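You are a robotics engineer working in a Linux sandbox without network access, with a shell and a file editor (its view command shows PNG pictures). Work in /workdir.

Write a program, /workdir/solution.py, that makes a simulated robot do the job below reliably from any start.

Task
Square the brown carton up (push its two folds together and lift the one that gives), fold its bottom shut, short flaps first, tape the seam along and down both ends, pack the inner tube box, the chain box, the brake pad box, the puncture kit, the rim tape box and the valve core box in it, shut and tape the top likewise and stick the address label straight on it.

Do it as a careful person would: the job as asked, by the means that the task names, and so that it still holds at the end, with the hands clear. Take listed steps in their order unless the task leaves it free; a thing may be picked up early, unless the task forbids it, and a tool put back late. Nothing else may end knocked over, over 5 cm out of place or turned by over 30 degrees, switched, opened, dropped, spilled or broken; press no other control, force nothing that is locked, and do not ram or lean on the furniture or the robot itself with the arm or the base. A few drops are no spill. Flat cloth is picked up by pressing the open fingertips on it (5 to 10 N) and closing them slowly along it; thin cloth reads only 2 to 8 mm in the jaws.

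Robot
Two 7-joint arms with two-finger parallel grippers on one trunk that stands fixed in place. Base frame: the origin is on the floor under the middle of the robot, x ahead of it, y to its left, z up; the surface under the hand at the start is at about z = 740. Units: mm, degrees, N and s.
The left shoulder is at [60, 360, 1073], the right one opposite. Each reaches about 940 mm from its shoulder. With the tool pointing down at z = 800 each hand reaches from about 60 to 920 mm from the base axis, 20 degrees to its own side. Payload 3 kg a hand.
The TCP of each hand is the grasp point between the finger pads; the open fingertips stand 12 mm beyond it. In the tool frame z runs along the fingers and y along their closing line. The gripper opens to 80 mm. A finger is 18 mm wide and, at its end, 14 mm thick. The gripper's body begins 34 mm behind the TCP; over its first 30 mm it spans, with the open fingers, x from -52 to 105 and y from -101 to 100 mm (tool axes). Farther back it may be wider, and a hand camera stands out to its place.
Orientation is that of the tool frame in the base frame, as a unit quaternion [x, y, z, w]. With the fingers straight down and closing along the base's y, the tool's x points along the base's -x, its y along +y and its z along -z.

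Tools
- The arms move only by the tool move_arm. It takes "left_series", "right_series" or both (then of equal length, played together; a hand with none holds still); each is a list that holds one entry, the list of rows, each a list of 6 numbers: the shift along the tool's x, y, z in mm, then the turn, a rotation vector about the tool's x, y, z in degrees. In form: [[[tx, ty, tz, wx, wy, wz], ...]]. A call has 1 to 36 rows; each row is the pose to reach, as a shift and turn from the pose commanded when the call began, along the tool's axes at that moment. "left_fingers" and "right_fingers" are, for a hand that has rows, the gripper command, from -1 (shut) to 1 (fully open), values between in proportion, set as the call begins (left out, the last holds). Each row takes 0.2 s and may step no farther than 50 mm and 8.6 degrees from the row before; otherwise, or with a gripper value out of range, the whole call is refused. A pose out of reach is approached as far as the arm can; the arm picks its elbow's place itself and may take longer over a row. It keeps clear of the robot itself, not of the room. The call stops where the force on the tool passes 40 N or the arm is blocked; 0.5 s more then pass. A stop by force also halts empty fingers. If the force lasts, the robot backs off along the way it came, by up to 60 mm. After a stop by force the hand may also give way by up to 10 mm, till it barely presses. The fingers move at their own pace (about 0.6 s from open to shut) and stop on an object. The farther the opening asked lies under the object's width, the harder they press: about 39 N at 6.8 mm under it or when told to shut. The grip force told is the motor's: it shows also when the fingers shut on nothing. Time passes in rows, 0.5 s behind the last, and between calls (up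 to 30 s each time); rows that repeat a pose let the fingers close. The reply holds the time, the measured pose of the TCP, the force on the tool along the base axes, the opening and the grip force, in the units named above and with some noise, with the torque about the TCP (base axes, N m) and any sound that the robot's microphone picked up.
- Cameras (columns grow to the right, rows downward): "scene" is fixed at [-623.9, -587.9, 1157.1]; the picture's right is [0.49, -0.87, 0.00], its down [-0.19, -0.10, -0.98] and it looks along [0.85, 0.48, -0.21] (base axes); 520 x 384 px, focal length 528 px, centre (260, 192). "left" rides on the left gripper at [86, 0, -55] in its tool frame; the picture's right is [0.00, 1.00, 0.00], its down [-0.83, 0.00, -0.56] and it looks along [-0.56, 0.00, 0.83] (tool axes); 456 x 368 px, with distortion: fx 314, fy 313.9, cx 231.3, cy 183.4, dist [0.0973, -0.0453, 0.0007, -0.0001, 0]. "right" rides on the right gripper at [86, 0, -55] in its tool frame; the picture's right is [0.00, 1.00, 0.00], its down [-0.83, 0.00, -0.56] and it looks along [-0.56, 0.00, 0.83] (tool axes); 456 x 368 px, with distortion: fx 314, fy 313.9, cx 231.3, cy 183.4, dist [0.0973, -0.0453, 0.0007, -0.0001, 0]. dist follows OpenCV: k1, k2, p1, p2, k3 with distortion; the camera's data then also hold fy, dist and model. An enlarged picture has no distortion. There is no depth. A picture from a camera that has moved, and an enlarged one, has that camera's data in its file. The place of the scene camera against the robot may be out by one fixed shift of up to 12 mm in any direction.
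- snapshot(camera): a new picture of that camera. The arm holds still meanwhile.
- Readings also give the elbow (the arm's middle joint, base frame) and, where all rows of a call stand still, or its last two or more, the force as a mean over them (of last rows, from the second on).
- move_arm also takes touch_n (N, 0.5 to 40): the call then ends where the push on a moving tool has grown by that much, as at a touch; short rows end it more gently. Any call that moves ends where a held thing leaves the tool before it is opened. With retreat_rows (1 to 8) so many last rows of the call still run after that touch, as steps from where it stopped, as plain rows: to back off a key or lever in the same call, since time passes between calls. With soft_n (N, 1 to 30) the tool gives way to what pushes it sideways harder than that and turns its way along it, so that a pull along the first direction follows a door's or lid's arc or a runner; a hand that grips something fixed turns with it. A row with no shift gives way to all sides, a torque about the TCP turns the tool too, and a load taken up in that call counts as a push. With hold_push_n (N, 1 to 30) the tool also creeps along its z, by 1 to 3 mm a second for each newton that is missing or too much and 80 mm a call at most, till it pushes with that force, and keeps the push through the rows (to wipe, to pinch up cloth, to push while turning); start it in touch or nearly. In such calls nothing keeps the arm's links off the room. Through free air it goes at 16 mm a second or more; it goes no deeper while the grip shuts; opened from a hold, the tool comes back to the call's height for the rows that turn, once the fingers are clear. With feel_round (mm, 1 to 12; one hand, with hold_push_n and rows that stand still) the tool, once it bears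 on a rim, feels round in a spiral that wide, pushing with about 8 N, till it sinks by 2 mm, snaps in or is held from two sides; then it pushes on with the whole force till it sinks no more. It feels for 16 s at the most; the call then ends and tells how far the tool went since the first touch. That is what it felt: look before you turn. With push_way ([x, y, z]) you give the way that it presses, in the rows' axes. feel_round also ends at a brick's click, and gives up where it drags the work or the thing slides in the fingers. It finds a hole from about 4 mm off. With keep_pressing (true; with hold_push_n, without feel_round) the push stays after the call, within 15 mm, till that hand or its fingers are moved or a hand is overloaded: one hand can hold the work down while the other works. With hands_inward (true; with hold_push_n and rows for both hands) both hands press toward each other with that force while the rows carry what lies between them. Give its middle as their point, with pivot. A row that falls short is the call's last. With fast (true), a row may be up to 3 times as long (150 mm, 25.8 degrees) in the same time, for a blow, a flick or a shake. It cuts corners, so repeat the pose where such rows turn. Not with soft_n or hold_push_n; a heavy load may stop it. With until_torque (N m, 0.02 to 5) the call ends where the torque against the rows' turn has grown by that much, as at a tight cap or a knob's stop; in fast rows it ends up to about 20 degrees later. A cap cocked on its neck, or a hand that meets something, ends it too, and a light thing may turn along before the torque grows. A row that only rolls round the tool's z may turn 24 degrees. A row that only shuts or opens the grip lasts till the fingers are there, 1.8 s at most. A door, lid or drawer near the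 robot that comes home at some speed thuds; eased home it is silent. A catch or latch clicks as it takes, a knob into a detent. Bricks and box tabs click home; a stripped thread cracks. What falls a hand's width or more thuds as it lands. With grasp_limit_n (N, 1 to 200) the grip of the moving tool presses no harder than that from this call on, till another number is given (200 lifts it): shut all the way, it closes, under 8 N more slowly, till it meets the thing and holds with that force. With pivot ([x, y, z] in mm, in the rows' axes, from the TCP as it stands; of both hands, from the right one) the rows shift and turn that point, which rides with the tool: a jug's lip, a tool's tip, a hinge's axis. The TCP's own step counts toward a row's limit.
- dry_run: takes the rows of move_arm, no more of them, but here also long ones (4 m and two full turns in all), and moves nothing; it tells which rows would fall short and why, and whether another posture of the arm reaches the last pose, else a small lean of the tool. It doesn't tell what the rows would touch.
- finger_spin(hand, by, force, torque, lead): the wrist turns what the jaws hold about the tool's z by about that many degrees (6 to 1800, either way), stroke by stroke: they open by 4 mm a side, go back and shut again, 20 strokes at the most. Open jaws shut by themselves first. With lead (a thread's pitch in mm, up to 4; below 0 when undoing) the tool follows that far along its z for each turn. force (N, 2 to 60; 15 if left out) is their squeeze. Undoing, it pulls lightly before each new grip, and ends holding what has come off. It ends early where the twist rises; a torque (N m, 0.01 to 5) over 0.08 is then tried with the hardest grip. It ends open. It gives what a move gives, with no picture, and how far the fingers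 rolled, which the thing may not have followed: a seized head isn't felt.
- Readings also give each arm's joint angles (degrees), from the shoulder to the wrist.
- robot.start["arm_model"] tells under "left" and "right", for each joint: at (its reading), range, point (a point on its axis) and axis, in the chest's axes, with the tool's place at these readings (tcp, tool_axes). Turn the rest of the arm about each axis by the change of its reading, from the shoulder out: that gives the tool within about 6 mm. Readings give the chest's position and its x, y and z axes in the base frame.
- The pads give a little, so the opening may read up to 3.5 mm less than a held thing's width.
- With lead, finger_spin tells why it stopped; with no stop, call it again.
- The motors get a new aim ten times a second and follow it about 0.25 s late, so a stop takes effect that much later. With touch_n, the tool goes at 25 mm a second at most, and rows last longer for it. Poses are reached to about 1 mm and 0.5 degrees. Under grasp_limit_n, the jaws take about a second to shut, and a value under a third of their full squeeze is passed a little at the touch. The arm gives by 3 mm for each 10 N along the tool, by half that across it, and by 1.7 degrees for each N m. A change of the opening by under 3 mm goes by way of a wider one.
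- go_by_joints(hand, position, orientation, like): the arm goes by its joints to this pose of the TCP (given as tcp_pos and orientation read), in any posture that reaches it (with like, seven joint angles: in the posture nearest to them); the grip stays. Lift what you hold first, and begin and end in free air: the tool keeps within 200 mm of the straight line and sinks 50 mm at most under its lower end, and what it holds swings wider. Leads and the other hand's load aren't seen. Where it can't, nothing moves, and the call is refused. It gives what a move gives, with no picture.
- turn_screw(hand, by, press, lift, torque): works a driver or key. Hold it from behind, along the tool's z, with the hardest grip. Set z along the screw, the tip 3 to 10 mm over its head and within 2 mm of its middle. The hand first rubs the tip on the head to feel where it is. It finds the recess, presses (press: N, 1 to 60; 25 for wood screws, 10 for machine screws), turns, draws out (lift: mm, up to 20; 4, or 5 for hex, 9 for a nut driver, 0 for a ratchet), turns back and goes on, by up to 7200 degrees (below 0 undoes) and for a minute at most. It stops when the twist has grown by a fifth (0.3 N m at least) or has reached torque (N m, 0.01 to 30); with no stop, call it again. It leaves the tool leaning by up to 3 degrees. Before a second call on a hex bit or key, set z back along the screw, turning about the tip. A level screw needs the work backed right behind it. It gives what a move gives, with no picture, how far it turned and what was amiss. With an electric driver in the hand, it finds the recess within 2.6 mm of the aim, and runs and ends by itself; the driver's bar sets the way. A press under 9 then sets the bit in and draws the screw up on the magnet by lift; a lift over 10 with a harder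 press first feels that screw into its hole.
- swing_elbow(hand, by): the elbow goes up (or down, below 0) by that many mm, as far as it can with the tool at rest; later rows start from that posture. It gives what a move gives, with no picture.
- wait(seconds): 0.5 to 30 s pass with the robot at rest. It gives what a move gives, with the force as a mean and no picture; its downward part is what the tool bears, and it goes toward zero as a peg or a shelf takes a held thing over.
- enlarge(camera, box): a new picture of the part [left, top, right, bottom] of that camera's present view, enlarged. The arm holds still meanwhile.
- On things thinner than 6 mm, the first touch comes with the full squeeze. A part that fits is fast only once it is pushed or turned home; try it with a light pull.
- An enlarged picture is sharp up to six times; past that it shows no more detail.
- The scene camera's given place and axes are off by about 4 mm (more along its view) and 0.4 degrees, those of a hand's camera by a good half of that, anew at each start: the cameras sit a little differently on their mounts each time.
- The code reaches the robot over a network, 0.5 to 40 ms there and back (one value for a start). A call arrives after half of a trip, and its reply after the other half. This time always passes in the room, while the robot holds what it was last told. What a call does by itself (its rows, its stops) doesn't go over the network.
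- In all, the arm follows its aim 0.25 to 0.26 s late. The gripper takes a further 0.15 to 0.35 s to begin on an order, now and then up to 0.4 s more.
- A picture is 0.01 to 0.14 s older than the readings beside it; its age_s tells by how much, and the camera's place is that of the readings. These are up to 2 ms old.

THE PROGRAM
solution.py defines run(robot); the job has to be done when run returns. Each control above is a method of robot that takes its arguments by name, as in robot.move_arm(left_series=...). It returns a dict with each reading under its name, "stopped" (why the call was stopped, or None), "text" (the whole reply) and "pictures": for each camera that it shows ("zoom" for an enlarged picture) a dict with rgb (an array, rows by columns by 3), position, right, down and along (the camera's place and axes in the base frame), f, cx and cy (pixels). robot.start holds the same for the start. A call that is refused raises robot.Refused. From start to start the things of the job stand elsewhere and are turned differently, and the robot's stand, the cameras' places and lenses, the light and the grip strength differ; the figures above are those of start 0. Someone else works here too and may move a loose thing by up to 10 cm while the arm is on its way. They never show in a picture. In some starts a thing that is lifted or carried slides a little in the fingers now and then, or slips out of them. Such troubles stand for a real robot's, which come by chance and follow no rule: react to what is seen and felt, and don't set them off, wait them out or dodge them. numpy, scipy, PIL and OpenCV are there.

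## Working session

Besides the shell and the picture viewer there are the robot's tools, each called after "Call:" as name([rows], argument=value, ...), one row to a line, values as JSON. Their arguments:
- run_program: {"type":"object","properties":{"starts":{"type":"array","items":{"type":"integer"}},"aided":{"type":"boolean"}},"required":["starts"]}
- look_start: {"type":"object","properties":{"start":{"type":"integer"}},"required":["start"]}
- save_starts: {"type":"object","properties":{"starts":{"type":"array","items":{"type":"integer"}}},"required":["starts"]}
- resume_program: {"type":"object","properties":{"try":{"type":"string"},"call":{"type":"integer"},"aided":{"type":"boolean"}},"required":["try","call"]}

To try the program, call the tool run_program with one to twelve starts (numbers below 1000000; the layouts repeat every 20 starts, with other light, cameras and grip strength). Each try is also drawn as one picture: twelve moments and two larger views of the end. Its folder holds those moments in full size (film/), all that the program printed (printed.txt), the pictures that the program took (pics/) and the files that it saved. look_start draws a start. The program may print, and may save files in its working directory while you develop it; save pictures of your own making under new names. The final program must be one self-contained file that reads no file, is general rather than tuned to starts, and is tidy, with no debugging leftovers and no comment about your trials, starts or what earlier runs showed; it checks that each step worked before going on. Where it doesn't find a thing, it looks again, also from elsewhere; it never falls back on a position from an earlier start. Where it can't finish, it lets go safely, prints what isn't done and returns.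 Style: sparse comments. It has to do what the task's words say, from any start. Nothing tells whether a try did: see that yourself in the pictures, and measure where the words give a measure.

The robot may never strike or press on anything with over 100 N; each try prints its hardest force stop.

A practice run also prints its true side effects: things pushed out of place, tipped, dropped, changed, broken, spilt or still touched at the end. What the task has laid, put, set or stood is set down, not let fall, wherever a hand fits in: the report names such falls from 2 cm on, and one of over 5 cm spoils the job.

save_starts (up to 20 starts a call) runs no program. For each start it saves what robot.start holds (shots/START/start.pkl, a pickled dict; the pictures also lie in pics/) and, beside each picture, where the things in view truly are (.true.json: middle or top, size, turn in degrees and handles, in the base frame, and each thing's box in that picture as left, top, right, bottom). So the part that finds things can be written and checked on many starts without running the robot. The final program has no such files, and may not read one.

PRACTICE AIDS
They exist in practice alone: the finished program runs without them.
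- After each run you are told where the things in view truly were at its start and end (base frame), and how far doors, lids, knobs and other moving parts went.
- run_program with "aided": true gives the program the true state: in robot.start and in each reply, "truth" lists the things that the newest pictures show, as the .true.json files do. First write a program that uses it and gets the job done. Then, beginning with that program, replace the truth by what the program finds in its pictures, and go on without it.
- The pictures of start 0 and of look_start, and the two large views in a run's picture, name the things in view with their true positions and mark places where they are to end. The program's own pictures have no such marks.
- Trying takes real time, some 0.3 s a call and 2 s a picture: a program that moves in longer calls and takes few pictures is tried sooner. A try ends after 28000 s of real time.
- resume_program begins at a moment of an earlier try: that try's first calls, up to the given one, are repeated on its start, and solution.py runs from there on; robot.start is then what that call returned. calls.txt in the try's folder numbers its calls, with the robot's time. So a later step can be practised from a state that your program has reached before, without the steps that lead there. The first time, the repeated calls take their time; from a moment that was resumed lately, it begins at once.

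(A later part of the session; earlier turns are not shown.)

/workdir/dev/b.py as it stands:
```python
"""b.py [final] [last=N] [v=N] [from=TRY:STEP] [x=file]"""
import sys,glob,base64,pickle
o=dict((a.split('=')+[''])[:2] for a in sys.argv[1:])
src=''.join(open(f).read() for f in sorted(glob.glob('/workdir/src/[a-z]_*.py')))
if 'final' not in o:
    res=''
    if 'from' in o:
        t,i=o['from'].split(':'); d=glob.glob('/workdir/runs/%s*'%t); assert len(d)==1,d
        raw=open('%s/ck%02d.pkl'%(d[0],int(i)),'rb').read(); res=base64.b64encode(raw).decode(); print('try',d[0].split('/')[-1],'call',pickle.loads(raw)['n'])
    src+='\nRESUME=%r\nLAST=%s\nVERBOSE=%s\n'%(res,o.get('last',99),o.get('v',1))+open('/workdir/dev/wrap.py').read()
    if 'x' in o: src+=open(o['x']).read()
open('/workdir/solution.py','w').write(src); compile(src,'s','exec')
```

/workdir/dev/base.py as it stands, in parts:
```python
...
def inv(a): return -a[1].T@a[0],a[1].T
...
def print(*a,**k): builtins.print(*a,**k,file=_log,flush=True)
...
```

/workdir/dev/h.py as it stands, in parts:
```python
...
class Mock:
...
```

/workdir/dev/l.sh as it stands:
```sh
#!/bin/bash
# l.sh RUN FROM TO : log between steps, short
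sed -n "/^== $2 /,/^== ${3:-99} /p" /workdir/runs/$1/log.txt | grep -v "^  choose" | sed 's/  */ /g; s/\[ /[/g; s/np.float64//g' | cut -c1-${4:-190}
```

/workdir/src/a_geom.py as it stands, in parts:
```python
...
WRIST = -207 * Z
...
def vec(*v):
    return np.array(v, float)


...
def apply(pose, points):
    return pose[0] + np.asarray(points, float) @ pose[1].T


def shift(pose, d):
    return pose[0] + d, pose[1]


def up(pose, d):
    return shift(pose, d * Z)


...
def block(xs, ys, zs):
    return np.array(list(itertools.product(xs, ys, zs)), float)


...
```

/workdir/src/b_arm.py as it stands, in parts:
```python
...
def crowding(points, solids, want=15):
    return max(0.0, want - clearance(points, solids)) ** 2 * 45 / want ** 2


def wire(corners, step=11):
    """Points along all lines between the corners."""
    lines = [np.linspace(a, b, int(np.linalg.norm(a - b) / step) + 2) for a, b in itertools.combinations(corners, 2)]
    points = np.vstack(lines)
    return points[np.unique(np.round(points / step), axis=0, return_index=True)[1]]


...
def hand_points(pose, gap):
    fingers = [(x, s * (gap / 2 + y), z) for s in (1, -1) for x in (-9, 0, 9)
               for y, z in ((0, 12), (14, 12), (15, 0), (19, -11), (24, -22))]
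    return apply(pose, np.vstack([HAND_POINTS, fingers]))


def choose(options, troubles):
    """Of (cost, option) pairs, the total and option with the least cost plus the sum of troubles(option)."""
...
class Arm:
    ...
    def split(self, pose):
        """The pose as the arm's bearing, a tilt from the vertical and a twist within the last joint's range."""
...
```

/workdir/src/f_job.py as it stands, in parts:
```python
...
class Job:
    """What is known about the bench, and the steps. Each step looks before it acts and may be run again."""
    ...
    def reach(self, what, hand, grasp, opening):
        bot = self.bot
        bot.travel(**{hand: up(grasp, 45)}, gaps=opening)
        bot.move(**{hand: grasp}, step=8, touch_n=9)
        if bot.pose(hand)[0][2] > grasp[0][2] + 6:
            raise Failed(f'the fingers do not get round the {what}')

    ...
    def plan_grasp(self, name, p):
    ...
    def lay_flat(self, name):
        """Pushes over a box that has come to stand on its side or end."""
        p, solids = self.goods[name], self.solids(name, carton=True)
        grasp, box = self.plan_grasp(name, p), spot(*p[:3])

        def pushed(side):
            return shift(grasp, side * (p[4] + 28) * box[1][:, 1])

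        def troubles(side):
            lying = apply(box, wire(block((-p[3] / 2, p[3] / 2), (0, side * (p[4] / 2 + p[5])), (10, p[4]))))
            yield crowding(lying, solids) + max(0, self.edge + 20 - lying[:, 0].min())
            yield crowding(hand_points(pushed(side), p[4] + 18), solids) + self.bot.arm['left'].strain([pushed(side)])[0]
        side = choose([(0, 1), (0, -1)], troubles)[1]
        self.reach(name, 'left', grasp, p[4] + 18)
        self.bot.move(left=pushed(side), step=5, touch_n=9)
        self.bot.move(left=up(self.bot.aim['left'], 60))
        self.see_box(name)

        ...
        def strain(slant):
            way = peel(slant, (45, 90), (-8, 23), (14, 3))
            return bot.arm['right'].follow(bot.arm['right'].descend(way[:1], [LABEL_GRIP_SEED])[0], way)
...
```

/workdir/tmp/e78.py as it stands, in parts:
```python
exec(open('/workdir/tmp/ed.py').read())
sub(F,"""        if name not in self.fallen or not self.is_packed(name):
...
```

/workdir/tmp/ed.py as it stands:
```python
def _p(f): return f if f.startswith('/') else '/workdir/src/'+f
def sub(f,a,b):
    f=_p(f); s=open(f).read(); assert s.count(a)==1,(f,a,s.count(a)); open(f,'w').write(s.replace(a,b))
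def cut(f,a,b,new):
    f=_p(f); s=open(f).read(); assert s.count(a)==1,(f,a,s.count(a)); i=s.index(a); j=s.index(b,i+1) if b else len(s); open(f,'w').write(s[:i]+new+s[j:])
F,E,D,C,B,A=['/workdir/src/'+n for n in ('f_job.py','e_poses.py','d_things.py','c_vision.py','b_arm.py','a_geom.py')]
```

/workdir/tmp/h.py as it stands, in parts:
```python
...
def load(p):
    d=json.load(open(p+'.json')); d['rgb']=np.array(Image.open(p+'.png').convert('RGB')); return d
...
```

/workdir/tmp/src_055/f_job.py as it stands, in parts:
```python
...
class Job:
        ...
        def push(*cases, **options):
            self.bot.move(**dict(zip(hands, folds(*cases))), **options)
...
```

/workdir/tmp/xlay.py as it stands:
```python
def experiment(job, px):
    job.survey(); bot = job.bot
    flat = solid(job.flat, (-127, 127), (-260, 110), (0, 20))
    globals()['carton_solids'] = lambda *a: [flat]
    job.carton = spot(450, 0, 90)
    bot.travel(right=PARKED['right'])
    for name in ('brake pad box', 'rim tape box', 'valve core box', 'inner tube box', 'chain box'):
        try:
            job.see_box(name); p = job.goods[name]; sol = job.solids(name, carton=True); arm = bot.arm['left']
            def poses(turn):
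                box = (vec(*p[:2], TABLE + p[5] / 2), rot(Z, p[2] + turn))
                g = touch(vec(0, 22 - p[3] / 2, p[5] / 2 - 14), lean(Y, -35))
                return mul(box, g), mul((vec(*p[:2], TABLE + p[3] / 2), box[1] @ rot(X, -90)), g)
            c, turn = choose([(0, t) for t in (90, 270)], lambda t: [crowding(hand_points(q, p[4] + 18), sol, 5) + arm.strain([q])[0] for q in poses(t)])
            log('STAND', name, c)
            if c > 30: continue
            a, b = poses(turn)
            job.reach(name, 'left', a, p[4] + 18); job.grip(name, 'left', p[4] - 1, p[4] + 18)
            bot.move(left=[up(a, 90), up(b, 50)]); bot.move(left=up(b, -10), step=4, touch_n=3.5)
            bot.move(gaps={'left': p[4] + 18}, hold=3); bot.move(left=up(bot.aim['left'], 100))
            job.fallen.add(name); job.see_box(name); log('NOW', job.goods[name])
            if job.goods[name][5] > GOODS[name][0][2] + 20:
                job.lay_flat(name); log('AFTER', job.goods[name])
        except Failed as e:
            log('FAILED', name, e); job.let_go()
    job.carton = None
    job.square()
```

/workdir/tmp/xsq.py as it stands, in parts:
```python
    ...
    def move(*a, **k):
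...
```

```bash
cd /workdir; cat > tmp/e79.py <<'E'
exec(open('/workdir/tmp/ed.py').read())
cut(F,"        def pushed(side):","        self.bot.move(left=up(self.bot.aim['left'], 60))","""        def push(side):
            # The finger rises with the box; on a level path it would only slide it.
            return [shift(grasp, box[1] @ (0, side * y, z)) for y, z in ((6, 0), (20, 9), (p[4] + 28, 9))]

        def troubles(side):
            lying = apply(box, wire(block((-p[3] / 2, p[3] / 2), (0, side * (p[4] / 2 + p[5])), (10, p[4]))))
            yield crowding(lying, solids) + max(0, self.edge + 20 - lying[:, 0].min())
            yield crowding(hand_points(push(side)[-1], p[4] + 18), solids) + self.bot.arm['left'].strain(push(side)).max()
        side = choose([(0, 1), (0, -1)], troubles)[1]
        self.reach(name, 'left', grasp, p[4] + 18)
        self.bot.move(left=push(side), step=5, touch_n=9)
""")
E
python3 tmp/e79.py; sed -i "s/for name in ('brake pad box', 'rim tape box', 'valve core box', 'inner tube box', 'chain box'):/for name in ('rim tape box', 'chain box'):/; /job.square()/d" tmp/xlay.py; python3 dev/b.py x=tmp/xlay.py
```

```text
(no output)
```

Call:
run_program(starts=[69], aided=true)

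```text
start 69: the program ran to its end; ended at 114 s after 69 calls; force stops 0; side effects: none; picture: runs/079_start69/film.png
truly, at the start (base frame, mm): brown carton middle [548.0, 39.0, 742.0], turned -89.0 degrees; inner tube box middle [458.0, 243.0, 761.0], turned 160.0 degrees; brown carton inside top [503.0, 38.0, 818.0], turned -89.0 degrees; chain box middle [603.0, 344.0, 754.0], turned 57.0 degrees; brake pad box middle [655.0, 219.0, 755.0], turned -19.0 degrees; puncture kit middle [722.0, 103.0, 751.0], turned 87.0 degrees; rim tape box middle [502.0, 363.0, 752.0], turned 92.0 degrees; valve core box middle [706.0, 355.0, 752.0], turned 22.0 degrees; address label middle [607.0, -446.0, 815.0], turned -95.0 degrees; brown carton back bottom flap middle [462.0, -113.0, 751.0], turned to 0.0 degrees (shut 90.0, open 0.0); brown carton back wall middle [551.0, -111.0, 751.0], turned to 178.0 degrees (shut 90.0, open 0.0); brown carton right bottom flap middle [467.0, -148.0, 744.0], turned to -0.0 degrees (shut 90.0, open 0.0); brown carton front bottom flap middle [459.0, 37.0, 742.0], turned to 0.0 degrees (shut 90.0, open 0.0); brown carton left bottom flap middle [462.0, 72.0, 748.0], turned to 0.0 degrees (shut 90.0, open 0.0); brown carton back top flap middle [640.0, -109.0, 751.0], turned to 0.0 degrees (shut 90.0, open 0.0); brown carton left wall middle [547.0, 74.0, 748.0], turned to 2.0 degrees (shut 90.0, open 0.0)
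truly, at the end (base frame, mm): inner tube box middle [458.0, 243.0, 761.0], turned 160.0 degrees; brown carton inside top [503.0, 38.0, 818.0], turned -89.0 degrees; chain box middle [568.0, 293.0, 754.0], turned 57.0 degrees; brake pad box middle [655.0, 219.0, 755.0], turned -19.0 degrees; puncture kit middle [722.0, 103.0, 751.0], turned 87.0 degrees; rim tape box middle [502.0, 404.0, 752.0], turned -85.0 degrees; valve core box middle [706.0, 355.0, 752.0], turned 22.0 degrees; address label middle [607.0, -446.0, 815.0], turned -95.0 degrees; sprocket spacer middle [653.0, 455.0, 755.0], turned -90.0 degrees; sprocket spacer middle [728.0, 455.0, 755.0], turned -90.0 degrees; brown carton left wall middle [547.0, 74.0, 748.0], turned to 2.0 degrees (shut 90.0, open 0.0); brown carton left top flap middle [632.0, 76.0, 748.0], turned to 0.0 degrees (shut 90.0, open 0.0); brown carton left bottom flap middle [462.0, 72.0, 748.0], turned to 0.0 degrees (shut 90.0, open 0.0); twelve-tooth sprocket middle [663.0, 540.0, 756.0], turned -90.0 degrees; spacer rest middle [728.0, 498.0, 747.0], turned -90.0 degrees; brown carton front top flap middle [637.0, 41.0, 742.0], turned to 0.0 degrees (shut 90.0, open 0.0)
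truly, parts that move: brown carton back bottom flap turns from 90 (shut) to 0 (open) degrees: 0 at the start, 0 to 0 on the way, 0 at the end; brown carton back wall turns from 90 (shut) to 0 (open) degrees: 178 at the start, 178 to 178 on the way, 178 at the end; brown carton right bottom flap turns from 90 (shut) to 0 (open) degrees: -0 at the start, -0 to -0 on the way, -0 at the end; brown carton front bottom flap turns from 90 (shut) to 0 (open) degrees: 0 at the start, 0 to 0 on the way, 0 at the end; brown carton left bottom flap turns from 90 (shut) to 0 (open) degrees: 0 at the start, 0 to 0 on the way, 0 at the end; brown carton back top flap turns from 90 (shut) to 0 (open) degrees: 0 at the start, 0 to 0 on the way, 0 at the end; brown carton left wall turns from 90 (shut) to 0 (open) degrees: 2 at the start, 2 to 2 on the way, 2 at the end; brown carton right wall turns from 90 (shut) to 0 (open) degrees: 2 at the start, 2 to 2 on the way, 2 at the end
```

```bash
cd /workdir; grep -E "STAND|NOW|AFTER|FAILED|None|SOUND|stopped|find_tube" runs/079_start69/log.txt | sed 's/  */ /g; s/\[ /[/g; s/ r \[.*stopped/ stopped/' | cut -c1-170; dev/l.sh 076_start68 12 13 200 | head -14
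```

```text
STAND rim tape box 0.0
 22 move 37s l [504 372 790] F[0.3 -0.9 1.2] g49 [-48, 32, 29, 134, 51, 51, -152] stopped in row 11 (left hand): the force on the tool changed by as much as was asked; th
NOW [505. 363.4 2.8 50. 24. 50. ]
AFTER [503.2 405.2 95. 50. 50. 24. ]
STAND chain box 0.0
 48 move 82s l [609 356 819] F[0.7 0.5 -3.3] g55 [-51, 59, 47, 96, 0, 78, -130] stopped in row 15 (left hand): the force on the tool changed by as much as was asked; the 
 55 find_box chain box None 0.2s
 59 find_box chain box None 0.2s
NOW [612.5 341.5 147. 55. 28. 95. ]
AFTER [567.9 295.5 56.8 95. 55. 28. ]
== 12 pack the brake pad box (call 233, 436s)
 234 move 439s l [784 482 956] F[0.1 -1.3 0.8] g52 [3, 43, -18, 73, 13, 68, 0] 
 235 move 441s l [786 484 814] F[0. 0. -0.3] g52 
 236 find_box brake pad box [859.7 488.9 15.6 78. 36. 30. ] err [-1.3 2.9] -0.4 0.1s
 237 move 443s l [831 485 964] F[1.5 -0.1 -0.3] g52 
 238 move 445s l [831 484 817] F[0.2 0.5 -0.9] g52 
 239 find_box brake pad box [889.4 489.3 15.9 78. 36. 30. ] err [1.4 2.3] -0.1 0.2s
 240 move 448s l [848 483 967] F[0.1 0.1 0.7] g52 
 240 TEXT left hand out of reach, approached as far as the arm can: row 8 (row 8: the arm is stretched; short by 18.0 mm and 1.0 degrees)
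 241 go_b 451s l [810 485 1029] F[0.5 0.2 0. ] g52 [19, 77, -96, 52, 95, 108, -16] 
 242 move 452s l [842 485 994] F[-1.3 0. -0.3] g52 
 242 TEXT left hand out of reach, approached as far as the arm can: row 2 (row 2: the arm is stretched; short by 30.0 mm and 1.0 degrees)
PRINT pack the brake pad box: the left hand fell short of a pose
 243 move 453s r [429 -397 1101] F[0.4 -0.6 -0.7] g80 
```

```bash
cd /workdir; cat > tmp/e80.py <<'E'
exec(open('/workdir/tmp/ed.py').read())
sub(F,"        side = choose([(0, 1), (0, -1)], troubles)[1]\n","        inward = np.sign(apply(inv(box), self.carton[0])[1])\n        side = choose([(0, inward), (5, -inward)], troubles)[1]\n")
E
python3 tmp/e80.py; cat tmp/ck.py; cat > tmp/g68.py <<'E'
exec(open('/workdir/dev/h.py').read().split("if __name__")[0])
ck=pickle.load(open('/workdir/runs/076_start68/ck12.pkl','rb')); m=Mock(ck); job=m.job=Job(m); job.__dict__.update(ck['job'])
print({k:v[:3] for k,v in job.goods.items()})
arm=job.bot.arm['left']
for yaw in (16,45,75,105,135,165):
  for xy in ((889,489),(920,400)):
    p=vec(*xy,yaw,78,36,30); t0=time.time(); g=job.plan_grasp('brake pad box',p)
    print(yaw,g[0],g[1][:,2]*100,'dist',np.linalg.norm(apply(g,WRIST)-arm.shoulder).round(),arm.strain([up(g,d) for d in (0,45,190)]),'%.1fs'%(time.time()-t0))
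E
python3 tmp/g68.py
```

```text
exec(open('/workdir/tmp/rv.py').read())
class Dummy: pass
def loadck(run,i):
    ck=pickle.load(open(f'/workdir/runs/{run}/ck{i:02d}.pkl','rb'))
    st=dict(ck['start'])
    for h in HANDS:
        st[h+'_tcp_pos']=ck['bot']['aim'][h][0]; st[h+'_orientation']=Rotation.from_matrix(ck['bot']['aim'][h][1]).as_quat(); st[h+'_ft_force']=[0,0,0]
    d=Dummy(); d.start=st; job=Job(d); job.__dict__.update(ck['job']); job.bot.__dict__.update(ck['bot']); return job
{'inner tube box': array([613.5, 467.8,  97. ]), 'brake pad box': array([806.9, 488.8,  16. ]), 'chain box': array([500.4, 473.7,   3.3])}
16 [862.2 481.3 769.6] [ 23.3   6.7 -97. ] dist 768.0 [0. 0. 0.] 0.2s
16 [892.1 396.  769.1] [ 30.2 -17.5 -93.7] dist 781.0 [0.8 0.  0. ] 0.2s
45 [868.9 474.4 769.5] [ 15.8 -20.8 -96.5] dist 799.0 [16.   5.1  6.1] 0.1s
45 [937.1 422.4 769.1] [  0.7 -34.9 -93.7] dist 893.0 [603.4 747.2 577.4] 0.2s
75 [878.9 466.3 769.5] [ 24.1 -10.1 -96.5] dist 786.0 [2. 0. 0.] 0.1s
75 [922.2 423.1 769.3] [ 29.1  10.2 -95.1] dist 810.0 [233.4 127.6  67.2] 0.2s
105 [878.9 511.7 769.5] [ 24.1  10.1 -96.5] dist 787.0 [3.3 0.1 0. ] 0.1s
105 [909.5 424.4 769.4] [ 27.6  -3.4 -96.1] dist 802.0 [63.  23.3 15.3] 0.2s
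135 [868.9 503.6 769.5] [ 15.8  20.8 -96.5] dist 789.0 [3.5 0.3 0.2] 0.1s
135 [897.6 417.1 769.1] [ 34.9   0.7 -93.7] dist 775.0 [0.1 0.  0. ] 0.2s
165 [862.6 492.1 769.4] [ 16.8  22.2 -96.1] dist 780.0 [0. 0. 0.] 0.2s
165 [893.  407.2 769.6] [ 23.4  -6.3 -97. ] dist 794.0 [11.3  2.7  1.9] 0.2s
```

```bash
cd /workdir; cp -r src tmp/src_080; python3 dev/h.py 2 9 2>&1 | cut -c1-400; python3 dev/b.py
```

```text
L2 flat[421  99   0] edge 246 drag[0 0 0]:1(0s) 1[421,24,0]:6 2[424,22,96]:0 4[468,110,30]:3 7[468,110,78]:0 7[380,-22,90]:60 17[490,88,18]:11 rows 2410 20s
    1 lq6 1 square; 1 rq6 2 square; 6 hh 3 tape/lay_ta; 6 rq6 3 tape/put; 8 llim4 6 splay/travel; 16 llim4 7 fold_s/travel; 17 rq6 1 to_sta/bear; 17 rlim1 0 to_sta/travel; 19 hh 3 tape/lay_ta GO 16r
L9 flat[547  36   2] edge 344 drag[ 0 12  0]:6(1s) 1[549,-52,2]:0 2[514,-44,72]:0 4[536,66,18]:3 7[536,66,102]:0 7[492,-88,90]:3 17[514,66,18]:13 rows 2421 18s
    6 hh 3 tape/lay_ta; 17 rq6 3 to_sta/bear; 17 rlim1 0 to_sta/travel; 19 hh 3 tape/lay_ta GO 
```

Call:
run_program(starts=[67,68,70,72,73,74,75,76,77,78,79,80], aided=true)

```text
start 67: the program ran to its end; ended at 755 s after 431 calls; force stops 0; side effects: none; picture: runs/080_start67/film.png
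truly, at the start (base frame, mm): brown carton middle [523.0, 50.0, 742.0], turned -90.0 degrees; inner tube box middle [421.0, 241.0, 761.0], turned -175.0 degrees; brown carton inside top [478.0, 50.0, 818.0], turned -90.0 degrees; chain box middle [464.0, 352.0, 754.0], turned -82.0 degrees; brake pad box middle [733.0, 84.0, 755.0], turned -125.0 degrees; puncture kit middle [541.0, 359.0, 751.0], turned 92.0 degrees; rim tape box middle [610.0, 285.0, 752.0], turned 105.0 degrees; valve core box middle [765.0, 272.0, 752.0], turned 12.0 degrees; address label middle [523.0, -460.0, 815.0], turned -90.0 degrees; brown carton back wall middle [523.0, -100.0, 751.0], turned to 178.0 degrees (shut 90.0, open 0.0); brown carton back top flap middle [612.0, -100.0, 751.0], turned to 0.0 degrees (shut 90.0, open 0.0); brown carton back bottom flap middle [434.0, -100.0, 751.0], turned to 0.0 degrees (shut 90.0, open 0.0); brown carton right bottom flap middle [438.0, -135.0, 744.0], turned to -0.0 degrees (shut 90.0, open 0.0); red tape gun middle [552.0, -304.0, 769.0], turned 0.0 degrees; brown carton front top flap middle [612.0, 50.0, 742.0], turned to 0.0 degrees (shut 90.0, open 0.0); brown carton left wall middle [523.0, 85.0, 748.0], turned to 2.0 degrees (shut 90.0, open 0.0)
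truly, at the end (base frame, mm): brown carton middle [563.0, -6.0, 792.0], turned -161.0 degrees; address label middle [551.0, 35.0, 845.0], turned -71.0 degrees; brown carton back top flap middle [527.0, 104.0, 843.0], turned to 90.1 degrees (shut 90.0, open 0.0); brown carton front top flap middle [550.0, 30.0, 843.0], turned to 90.2 degrees (shut 90.0, open 0.0); brown carton left top flap middle [608.0, 91.0, 839.0], turned to 89.9 degrees (shut 90.0, open 0.0); brown carton right top flap middle [469.0, 43.0, 839.0], turned to 89.9 degrees (shut 90.0, open 0.0); brown carton back wall middle [514.0, 140.0, 792.0], turned to 89.4 degrees (shut 90.0, open 0.0); brown carton left wall middle [644.0, 103.0, 792.0], turned to 90.6 degrees (shut 90.0, open 0.0); brown carton right wall middle [433.0, 31.0, 792.0], turned to 90.6 degrees (shut 90.0, open 0.0); brown carton back bottom flap middle [527.0, 104.0, 742.0], turned to 90.0 degrees (shut 90.0, open 0.0); red tape gun middle [554.0, -322.0, 769.0], turned -5.0 degrees; sprocket spacer middle [653.0, 455.0, 755.0], turned -90.0 degrees
truly, parts that move: brown carton back wall turns from 90 (shut) to 0 (open) degrees: 178 at the start, 45.1 to 178 on the way, 89.4 at the end; brown carton back top flap turns from 90 (shut) to 0 (open) degrees: 0 at the start, -118.9 to 90.3 on the way, 90.1 at the end; brown carton back bottom flap turns from 90 (shut) to 0 (open) degrees: 0 at the start, 0 to 90.3 on the way, 90 at the end; brown carton right bottom flap turns from 90 (shut) to 0 (open) degrees: -0 at the start, -0 to 165.1 on the way, 89.7 at the end; brown carton front top flap turns from 90 (shut) to 0 (open) degrees: 0 at the start, -114.8 to 90.6 on the way, 90.2 at the end; brown carton left wall turns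 from 90 (shut) to 0 (open) degrees: 2 at the start, 2 to 134.9 on the way, 90.6 at the end; brown carton right wall turns from 90 (shut) to 0 (open) degrees: 2 at the start, 2 to 91.8 on the way, 90.6 at the end; brown carton right top flap turns from 90 (shut) to 0 (open) degrees: -0 at the start, -117.8 to 128.8 on the way, 89.9 at the end

start 68: the program ran to its end; ended at 768 s after 434 calls; force stops 0; side effects: none; picture: runs/080_start68/film.png
truly, at the start (base frame, mm): brown carton middle [573.0, 200.0, 742.0], turned -90.0 degrees; inner tube box middle [611.0, 465.0, 761.0], turned 97.0 degrees; brown carton inside top [528.0, 200.0, 818.0], turned -90.0 degrees; chain box middle [498.0, 470.0, 754.0], turned 3.0 degrees; brake pad box middle [804.0, 486.0, 755.0], turned -163.0 degrees; puncture kit middle [757.0, 402.0, 751.0], turned -172.0 degrees; rim tape box middle [759.0, 306.0, 752.0], turned 70.0 degrees; valve core box middle [705.0, 512.0, 752.0], turned 98.0 degrees; address label middle [573.0, -310.0, 815.0], turned -90.0 degrees; brown carton back bottom flap middle [484.0, 50.0, 751.0], turned to 0.0 degrees (shut 90.0, open 0.0); brown carton right bottom flap middle [488.0, 15.0, 744.0], turned to -0.0 degrees (shut 90.0, open 0.0); brown carton back wall middle [573.0, 50.0, 751.0], turned to 178.0 degrees (shut 90.0, open 0.0); brown carton left bottom flap middle [488.0, 235.0, 748.0], turned to 0.0 degrees (shut 90.0, open 0.0); brown carton right wall middle [573.0, 15.0, 744.0], turned to 2.0 degrees (shut 90.0, open 0.0); brown carton front bottom flap middle [484.0, 200.0, 742.0], turned to 0.0 degrees (shut 90.0, open 0.0); brown carton left wall middle [573.0, 235.0, 748.0], turned to 2.0 degrees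 (shut 90.0, open 0.0)
truly, at the end (base frame, mm): brown carton middle [545.0, 59.0, 792.0], turned -163.0 degrees; address label middle [540.0, 97.0, 845.0], turned -73.0 degrees; brown carton back top flap middle [508.0, 169.0, 843.0], turned to 90.1 degrees (shut 90.0, open 0.0); brown carton front top flap middle [534.0, 96.0, 843.0], turned to 90.1 degrees (shut 90.0, open 0.0); brown carton left top flap middle [591.0, 153.0, 839.0], turned to 89.8 degrees (shut 90.0, open 0.0); brown carton right top flap middle [450.0, 111.0, 839.0], turned to 89.8 degrees (shut 90.0, open 0.0); brown carton back wall middle [497.0, 205.0, 792.0], turned to 91.3 degrees (shut 90.0, open 0.0); brown carton left wall middle [628.0, 165.0, 792.0], turned to 88.7 degrees (shut 90.0, open 0.0); brown carton right wall middle [414.0, 100.0, 792.0], turned to 88.7 degrees (shut 90.0, open 0.0); red tape gun middle [602.0, -157.0, 769.0], turned -7.0 degrees; label feeder middle [599.0, -310.0, 777.0], turned -90.0 degrees
truly, parts that move: brown carton back bottom flap turns from 90 (shut) to 0 (open) degrees: 0 at the start, -0.1 to 90 on the way, 90 at the end; brown carton right bottom flap turns from 90 (shut) to 0 (open) degrees: -0 at the start, -0 to 159.2 on the way, 89.7 at the end; brown carton back wall turns from 90 (shut) to 0 (open) degrees: 178 at the start, 45.5 to 178 on the way, 91.3 at the end; brown carton left bottom flap turns from 90 (shut) to 0 (open) degrees: 0 at the start, 0 to 162.9 on the way, 89.7 at the end; brown carton right wall turns from 90 (shut) to 0 (open) degrees: 2 at the start, 2 to 134.5 on the way, 88.7 at the end; brown carton front bottom flap turns from 90 (shut) to 0 (open) degrees: 0 at the start, -0.1 to 90.1 on the way, 90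 at the end; brown carton left wall turns from 90 (shut) to 0 (open) degrees: 2 at the start, 2 to 134.5 on the way, 88.7 at the end; brown carton left top flap turns from 90 (shut) to 0 (open) degrees: 0 at the start, -120.9 to 132.4 on the way, 89.8 at the end

start 70: the program ran to its end; ended at 529 s after 315 calls; force stops 0; side effects: valve box was dropped, not set down; valve core box was let fall 9 cm into its place; picture: runs/080_start70/film.png
truly, at the start (base frame, mm): brown carton middle [517.0, 92.0, 742.0], turned -87.0 degrees; inner tube box middle [454.0, 287.0, 761.0], turned 22.0 degrees; brown carton inside top [473.0, 89.0, 818.0], turned -87.0 degrees; chain box middle [464.0, 405.0, 754.0], turned 116.0 degrees; brake pad box middle [618.0, 280.0, 755.0], turned -121.0 degrees; puncture kit middle [743.0, 306.0, 751.0], turned 57.0 degrees; rim tape box middle [691.0, 190.0, 752.0], turned -67.0 degrees; valve core box middle [562.0, 428.0, 752.0], turned 51.0 degrees; address label middle [471.0, -412.0, 815.0], turned -84.0 degrees; brown carton back wall middle [526.0, -58.0, 751.0], turned to 178.0 degrees (shut 90.0, open 0.0); brown carton back bottom flap middle [437.0, -63.0, 751.0], turned to 0.0 degrees (shut 90.0, open 0.0); brown carton right bottom flap middle [443.0, -98.0, 744.0], turned to -0.0 degrees (shut 90.0, open 0.0); brown carton front bottom flap middle [429.0, 87.0, 742.0], turned to 0.0 degrees (shut 90.0, open 0.0); brown carton back top flap middle [614.0, -53.0, 751.0], turned to 0.0 degrees (shut 90.0, open 0.0); brown carton left wall middle [515.0, 127.0, 748.0], turned to 2.0 degrees (shut 90.0, open 0.0); brown carton left bottom flap middle [431.0, 122.0, 748.0], turned to 0.0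 degrees (shut 90.0, open 0.0)
truly, at the end (base frame, mm): brown carton middle [576.0, -18.0, 792.0], turned -94.0 degrees; inner tube box middle [532.0, 318.0, 761.0], turned 19.0 degrees; brown carton inside top [500.0, -13.0, 748.0], turned -94.0 degrees; chain box middle [464.0, 405.0, 754.0], turned 116.0 degrees; brake pad box middle [618.0, 280.0, 755.0], turned -121.0 degrees; puncture kit middle [525.0, -74.0, 758.0], turned 171.0 degrees; rim tape box middle [456.0, -78.0, 759.0], turned -95.0 degrees; valve core box middle [624.0, 461.0, 756.0], turned 19.0 degrees; address label middle [471.0, -412.0, 815.0], turned -84.0 degrees; brown carton right top flap middle [491.0, -162.0, 856.0], turned to -63.4 degrees (shut 90.0, open 0.0); brown carton left top flap middle [508.0, 131.0, 855.0], turned to -66.3 degrees (shut 90.0, open 0.0); brown carton back top flap middle [389.0, -11.0, 862.0], turned to -61.0 degrees (shut 90.0, open 0.0); brown carton front top flap middle [609.0, -21.0, 863.0], turned to -58.7 degrees (shut 90.0, open 0.0); brown carton left wall middle [507.0, 96.0, 792.0], turned to 87.6 degrees (shut 90.0, open 0.0); brown carton right wall middle [491.0, -127.0, 792.0], turned to 87.6 degrees (shut 90.0, open 0.0); red tape gun middle [571.0, -234.0, 769.0], turned -10.0 degrees
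truly, parts that move: brown carton back wall turns from 90 (shut) to 0 (open) degrees: 178 at the start, 45 to 178 on the way, 92.4 at the end; brown carton back bottom flap turns from 90 (shut) to 0 (open) degrees: 0 at the start, 0 to 90.3 on the way, 90 at the end; brown carton right bottom flap turns from 90 (shut) to 0 (open) degrees: -0 at the start, -0 to 166.8 on the way, 89.9 at the end; brown carton front bottom flap turns from 90 (shut) to 0 (open) degrees: 0 at the start, 0 to 90.3 on the way, 90.2 at the end; brown carton back top flap turns from 90 (shut) to 0 (open) degrees: 0 at the start, -117.3 to 1.2 on the way, -61 at the end; brown carton left wall turns from 90 (shut) to 0 (open) degrees: 2 at the start, 2 to 135 on the way, 87.6 at the end; brown carton left bottom flap turns from 90 (shut) to 0 (open) degrees: 0 at the start, 0 to 165.7 on the way, 89.9 at the end; brown carton left top flap turns from 90 (shut) to 0 (open) degrees: 0 at the start, -127.3 to 0 on the way, -66.3 at the end
pack the valve core box: stopped in row 8 (left hand): the held thing left the tool; the commanded pose is now the measured one
pack the valve core box: the fingers do not get round the valve core box
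pack the valve core box: the fingers do not get round the valve core box
pack the valve core box: the fingers do not get round the valve core box
pack the valve core box: the fingers do not get round the valve core box

start 72: the program ran to its end; ended at 441 s after 302 calls; force stops 0; side effects: none; picture: runs/080_start72/film.png
truly, at the start (base frame, mm): brown carton middle [389.0, 35.0, 742.0], turned -76.0 degrees; inner tube box middle [337.0, 233.0, 761.0], turned -1.0 degrees; brown carton inside top [346.0, 24.0, 818.0], turned -76.0 degrees; chain box middle [337.0, 345.0, 754.0], turned 37.0 degrees; brake pad box middle [599.0, 81.0, 755.0], turned -121.0 degrees; puncture kit middle [481.0, 350.0, 751.0], turned -135.0 degrees; rim tape box middle [460.0, 236.0, 752.0], turned -105.0 degrees; valve core box middle [653.0, 254.0, 752.0], turned 71.0 degrees; address label middle [454.0, -465.0, 815.0], turned -77.0 degrees; brown carton back top flap middle [511.0, -90.0, 751.0], turned to 0.0 degrees (shut 90.0, open 0.0); brown carton back wall middle [425.0, -111.0, 751.0], turned to 178.0 degrees (shut 90.0, open 0.0); brown carton front top flap middle [475.0, 56.0, 742.0], turned to 0.0 degrees (shut 90.0, open 0.0); brown carton left top flap middle [463.0, 89.0, 748.0], turned to 0.0 degrees (shut 90.0, open 0.0); leaflet middle [788.0, -58.0, 873.0], turned -91.0 degrees; brown carton back bottom flap middle [339.0, -132.0, 751.0], turned to 0.0 degrees (shut 90.0, open 0.0); red tape gun middle [435.0, -288.0, 769.0], turned -1.0 degrees
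truly, at the end (base frame, mm): brown carton middle [496.0, -122.0, 913.0], turned -73.0 degrees; inner tube box middle [337.0, 233.0, 761.0], turned -1.0 degrees; brown carton inside top [580.0, -96.0, 927.0], turned -73.0 degrees; chain box middle [337.0, 345.0, 754.0], turned 37.0 degrees; brake pad box middle [599.0, 82.0, 755.0], turned -122.0 degrees; puncture kit middle [481.0, 350.0, 751.0], turned -135.0 degrees; rim tape box middle [460.0, 236.0, 752.0], turned -105.0 degrees; valve core box middle [653.0, 254.0, 752.0], turned 71.0 degrees; address label middle [454.0, -465.0, 815.0], turned -77.0 degrees; brown carton left bottom flap middle [560.0, -25.0, 929.0], turned to 90.0 degrees (shut 90.0, open 0.0); brown carton right bottom flap middle [602.0, -166.0, 929.0], turned to 90.0 degrees (shut 90.0, open 0.0); brown carton front bottom flap middle [548.0, -106.0, 946.0], turned to 90.3 degrees (shut 90.0, open 0.0); brown carton left wall middle [532.0, 7.0, 885.0], turned to 90.6 degrees (shut 90.0, open 0.0); brown carton right wall middle [597.0, -207.0, 885.0], turned to 90.6 degrees (shut 90.0, open 0.0); brown carton back bottom flap middle [616.0, -84.0, 919.0], turned to 90.0 degrees (shut 90.0, open 0.0); brown carton back wall middle [633.0, -78.0, 858.0], turned to 89.4 degrees (shut 90.0, open 0.0)
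truly, parts that move: brown carton back top flap turns from 90 (shut) to 0 (open) degrees: 0 at the start, 0 to 1.5 on the way, 1.3 at the end; brown carton back wall turns from 90 (shut) to 0 (open) degrees: 178 at the start, 46.1 to 178 on the way, 89.4 at the end; brown carton front top flap turns from 90 (shut) to 0 (open) degrees: 0 at the start, 0 to 1.1 on the way, 0.9 at the end; brown carton left top flap turns from 90 (shut) to 0 (open) degrees: 0 at the start, 0 to 1.4 on the way, 1.3 at the end; brown carton back bottom flap turns from 90 (shut) to 0 (open) degrees: 0 at the start, 0 to 90.3 on the way, 90 at the end; brown carton right bottom flap turns from 90 (shut) to 0 (open) degrees: -0 at the start, -0 to 162.4 on the way, 90 at the end; brown carton right top flap turns from 90 (shut) to 0 (open) degrees: -0 at the start, -0 to 2.6 on the way, 1.4 at the end; brown carton left wall turns from 90 (shut) to 0 (open) degrees: 2 at the start, 2 to 133.9 on the way, 90.6 at the end
tape the bottom: the left hand fell short of a pose
tape the bottom: the tape does not run along the seam and down both ends
turn it upright: the carton is not to be seen
turn it upright: the carton is not to be seen
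turn it upright: the carton is not to be seen
turn it upright: the carton is not to be seen
turn it upright: the carton is not to be seen

start 73: the program ran to its end; ended at 784 s after 440 calls; force stops 0; side effects: none; picture: runs/080_start73/film.png
truly, at the start (base frame, mm): brown carton middle [525.0, 167.0, 742.0], turned -70.0 degrees; inner tube box middle [465.0, 456.0, 761.0], turned 90.0 degrees; brown carton inside top [483.0, 152.0, 818.0], turned -70.0 degrees; chain box middle [368.0, 450.0, 754.0], turned 26.0 degrees; brake pad box middle [662.0, 454.0, 755.0], turned 1.0 degrees; puncture kit middle [693.0, 345.0, 751.0], turned -44.0 degrees; rim tape box middle [501.0, 344.0, 752.0], turned -154.0 degrees; valve core box middle [563.0, 467.0, 752.0], turned 43.0 degrees; address label middle [434.0, -353.0, 815.0], turned -100.0 degrees; brown carton back wall middle [577.0, 26.0, 751.0], turned to 178.0 degrees (shut 90.0, open 0.0); brown carton back top flap middle [660.0, 57.0, 751.0], turned to 0.0 degrees (shut 90.0, open 0.0); brown carton back bottom flap middle [494.0, -4.0, 751.0], turned to 0.0 degrees (shut 90.0, open 0.0); red tape gun middle [557.0, -188.0, 769.0], turned 4.0 degrees; brown carton front top flap middle [609.0, 198.0, 742.0], turned to 0.0 degrees (shut 90.0, open 0.0); brown carton left wall middle [513.0, 200.0, 748.0], turned to 2.0 degrees (shut 90.0, open 0.0); brown carton left top flap middle [593.0, 229.0, 748.0], turned to 0.0 degrees (shut 90.0, open 0.0)
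truly, at the end (base frame, mm): brown carton middle [512.0, 80.0, 792.0], turned -163.0 degrees; address label middle [508.0, 121.0, 845.0], turned -73.0 degrees; brown carton front top flap middle [501.0, 116.0, 843.0], turned to 90.2 degrees (shut 90.0, open 0.0); brown carton back top flap middle [477.0, 190.0, 843.0], turned to 90.2 degrees (shut 90.0, open 0.0); brown carton left top flap middle [560.0, 173.0, 839.0], turned to 89.9 degrees (shut 90.0, open 0.0); brown carton right top flap middle [418.0, 132.0, 839.0], turned to 89.9 degrees (shut 90.0, open 0.0); brown carton back wall middle [466.0, 226.0, 792.0], turned to 90.9 degrees (shut 90.0, open 0.0); brown carton left wall middle [596.0, 185.0, 792.0], turned to 89.1 degrees (shut 90.0, open 0.0); brown carton right wall middle [382.0, 121.0, 792.0], turned to 89.1 degrees (shut 90.0, open 0.0); brown carton back bottom flap middle [477.0, 190.0, 742.0], turned to 90.0 degrees (shut 90.0, open 0.0); red tape gun middle [551.0, -191.0, 769.0], turned 3.0 degrees; sprocket spacer middle [603.0, 555.0, 755.0], turned -90.0 degrees
truly, parts that move: brown carton back wall turns from 90 (shut) to 0 (open) degrees: 178 at the start, 45.4 to 178 on the way, 90.9 at the end; brown carton back top flap turns from 90 (shut) to 0 (open) degrees: 0 at the start, -119 to 90.3 on the way, 90.2 at the end; brown carton back bottom flap turns from 90 (shut) to 0 (open) degrees: 0 at the start, 0 to 90.3 on the way, 90 at the end; brown carton front top flap turns from 90 (shut) to 0 (open) degrees: 0 at the start, -118.4 to 90.5 on the way, 90.2 at the end; brown carton left wall turns from 90 (shut) to 0 (open) degrees: 2 at the start, 2 to 134.6 on the way, 89.1 at the end; brown carton left top flap turns from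 90 (shut) to 0 (open) degrees: 0 at the start, -123.4 to 130.9 on the way, 89.9 at the end; brown carton left bottom flap turns from 90 (shut) to 0 (open) degrees: 0 at the start, 0 to 163.7 on the way, 89.7 at the end; brown carton front bottom flap turns from 90 (shut) to 0 (open) degrees: 0 at the start, 0 to 90.3 on the way, 90 at the end

start 74: the program ran to its end; ended at 827 s after 466 calls; force stops 0; side effects: none; picture: runs/080_start74/film.png
truly, at the start (base frame, mm): inner tube box middle [407.0, 175.0, 761.0], turned -11.0 degrees; brown carton inside top [381.0, -29.0, 818.0], turned -77.0 degrees; chain box middle [387.0, 321.0, 754.0], turned 130.0 degrees; brake pad box middle [624.0, 62.0, 755.0], turned 67.0 degrees; puncture kit middle [565.0, 217.0, 751.0], turned -171.0 degrees; rim tape box middle [662.0, 174.0, 752.0], turned 118.0 degrees; valve core box middle [661.0, 323.0, 752.0], turned -150.0 degrees; address label middle [473.0, -501.0, 815.0], turned -103.0 degrees; sprocket spacer middle [603.0, 405.0, 755.0], turned -90.0 degrees; brown carton back top flap middle [544.0, -145.0, 751.0], turned to 0.0 degrees (shut 90.0, open 0.0); sprocket spacer middle [678.0, 405.0, 755.0], turned -90.0 degrees; twelve-tooth sprocket middle [613.0, 490.0, 756.0], turned -90.0 degrees; red tape gun middle [518.0, -326.0, 769.0], turned 10.0 degrees; brown carton back wall middle [458.0, -165.0, 751.0], turned to 178.0 degrees (shut 90.0, open 0.0); spacer rest middle [678.0, 448.0, 747.0], turned -90.0 degrees; leaflet middle [869.0, -15.0, 873.0], turned -75.0 degrees
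truly, at the end (base frame, mm): brown carton middle [493.0, -29.0, 792.0], turned -163.0 degrees; address label middle [481.0, 17.0, 845.0], turned -73.0 degrees; brown carton front top flap middle [482.0, 8.0, 843.0], turned to 90.2 degrees (shut 90.0, open 0.0); brown carton back top flap middle [457.0, 81.0, 843.0], turned to 90.1 degrees (shut 90.0, open 0.0); brown carton right top flap middle [398.0, 24.0, 839.0], turned to 89.9 degrees (shut 90.0, open 0.0); brown carton left top flap middle [540.0, 65.0, 839.0], turned to 89.9 degrees (shut 90.0, open 0.0); brown carton back wall middle [446.0, 118.0, 792.0], turned to 91.2 degrees (shut 90.0, open 0.0); brown carton right wall middle [362.0, 12.0, 792.0], turned to 88.8 degrees (shut 90.0, open 0.0); brown carton left wall middle [576.0, 77.0, 792.0], turned to 88.8 degrees (shut 90.0, open 0.0); brown carton front bottom flap middle [482.0, 8.0, 742.0], turned to 90.0 degrees (shut 90.0, open 0.0); red tape gun middle [520.0, -335.0, 769.0], turned 7.0 degrees; sprocket spacer middle [603.0, 405.0, 755.0], turned -90.0 degrees
truly, parts that move: brown carton back top flap turns from 90 (shut) to 0 (open) degrees: 0 at the start, -122.2 to 90.3 on the way, 90.1 at the end; brown carton back wall turns from 90 (shut) to 0 (open) degrees: 178 at the start, 45 to 178 on the way, 91.2 at the end; brown carton right bottom flap turns from 90 (shut) to 0 (open) degrees: -0 at the start, -0 to 165.6 on the way, 89.7 at the end; brown carton back bottom flap turns from 90 (shut) to 0 (open) degrees: 0 at the start, 0 to 90.3 on the way, 90 at the end; brown carton right wall turns from 90 (shut) to 0 (open) degrees: 2 at the start, 2 to 135 on the way, 88.8 at the end; brown carton left top flap turns from 90 (shut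) to 0 (open) degrees: 0 at the start, -125.6 to 136.7 on the way, 89.9 at the end; brown carton front top flap turns from 90 (shut) to 0 (open) degrees: 0 at the start, -113.1 to 90.5 on the way, 90.2 at the end; brown carton left wall turns from 90 (shut) to 0 (open) degrees: 2 at the start, 2 to 135 on the way, 88.8 at the end

start 75: the program ran to its end; ended at 816 s after 469 calls; force stops 1, the hardest at 40 N; side effects: none; picture: runs/080_start75/film.png
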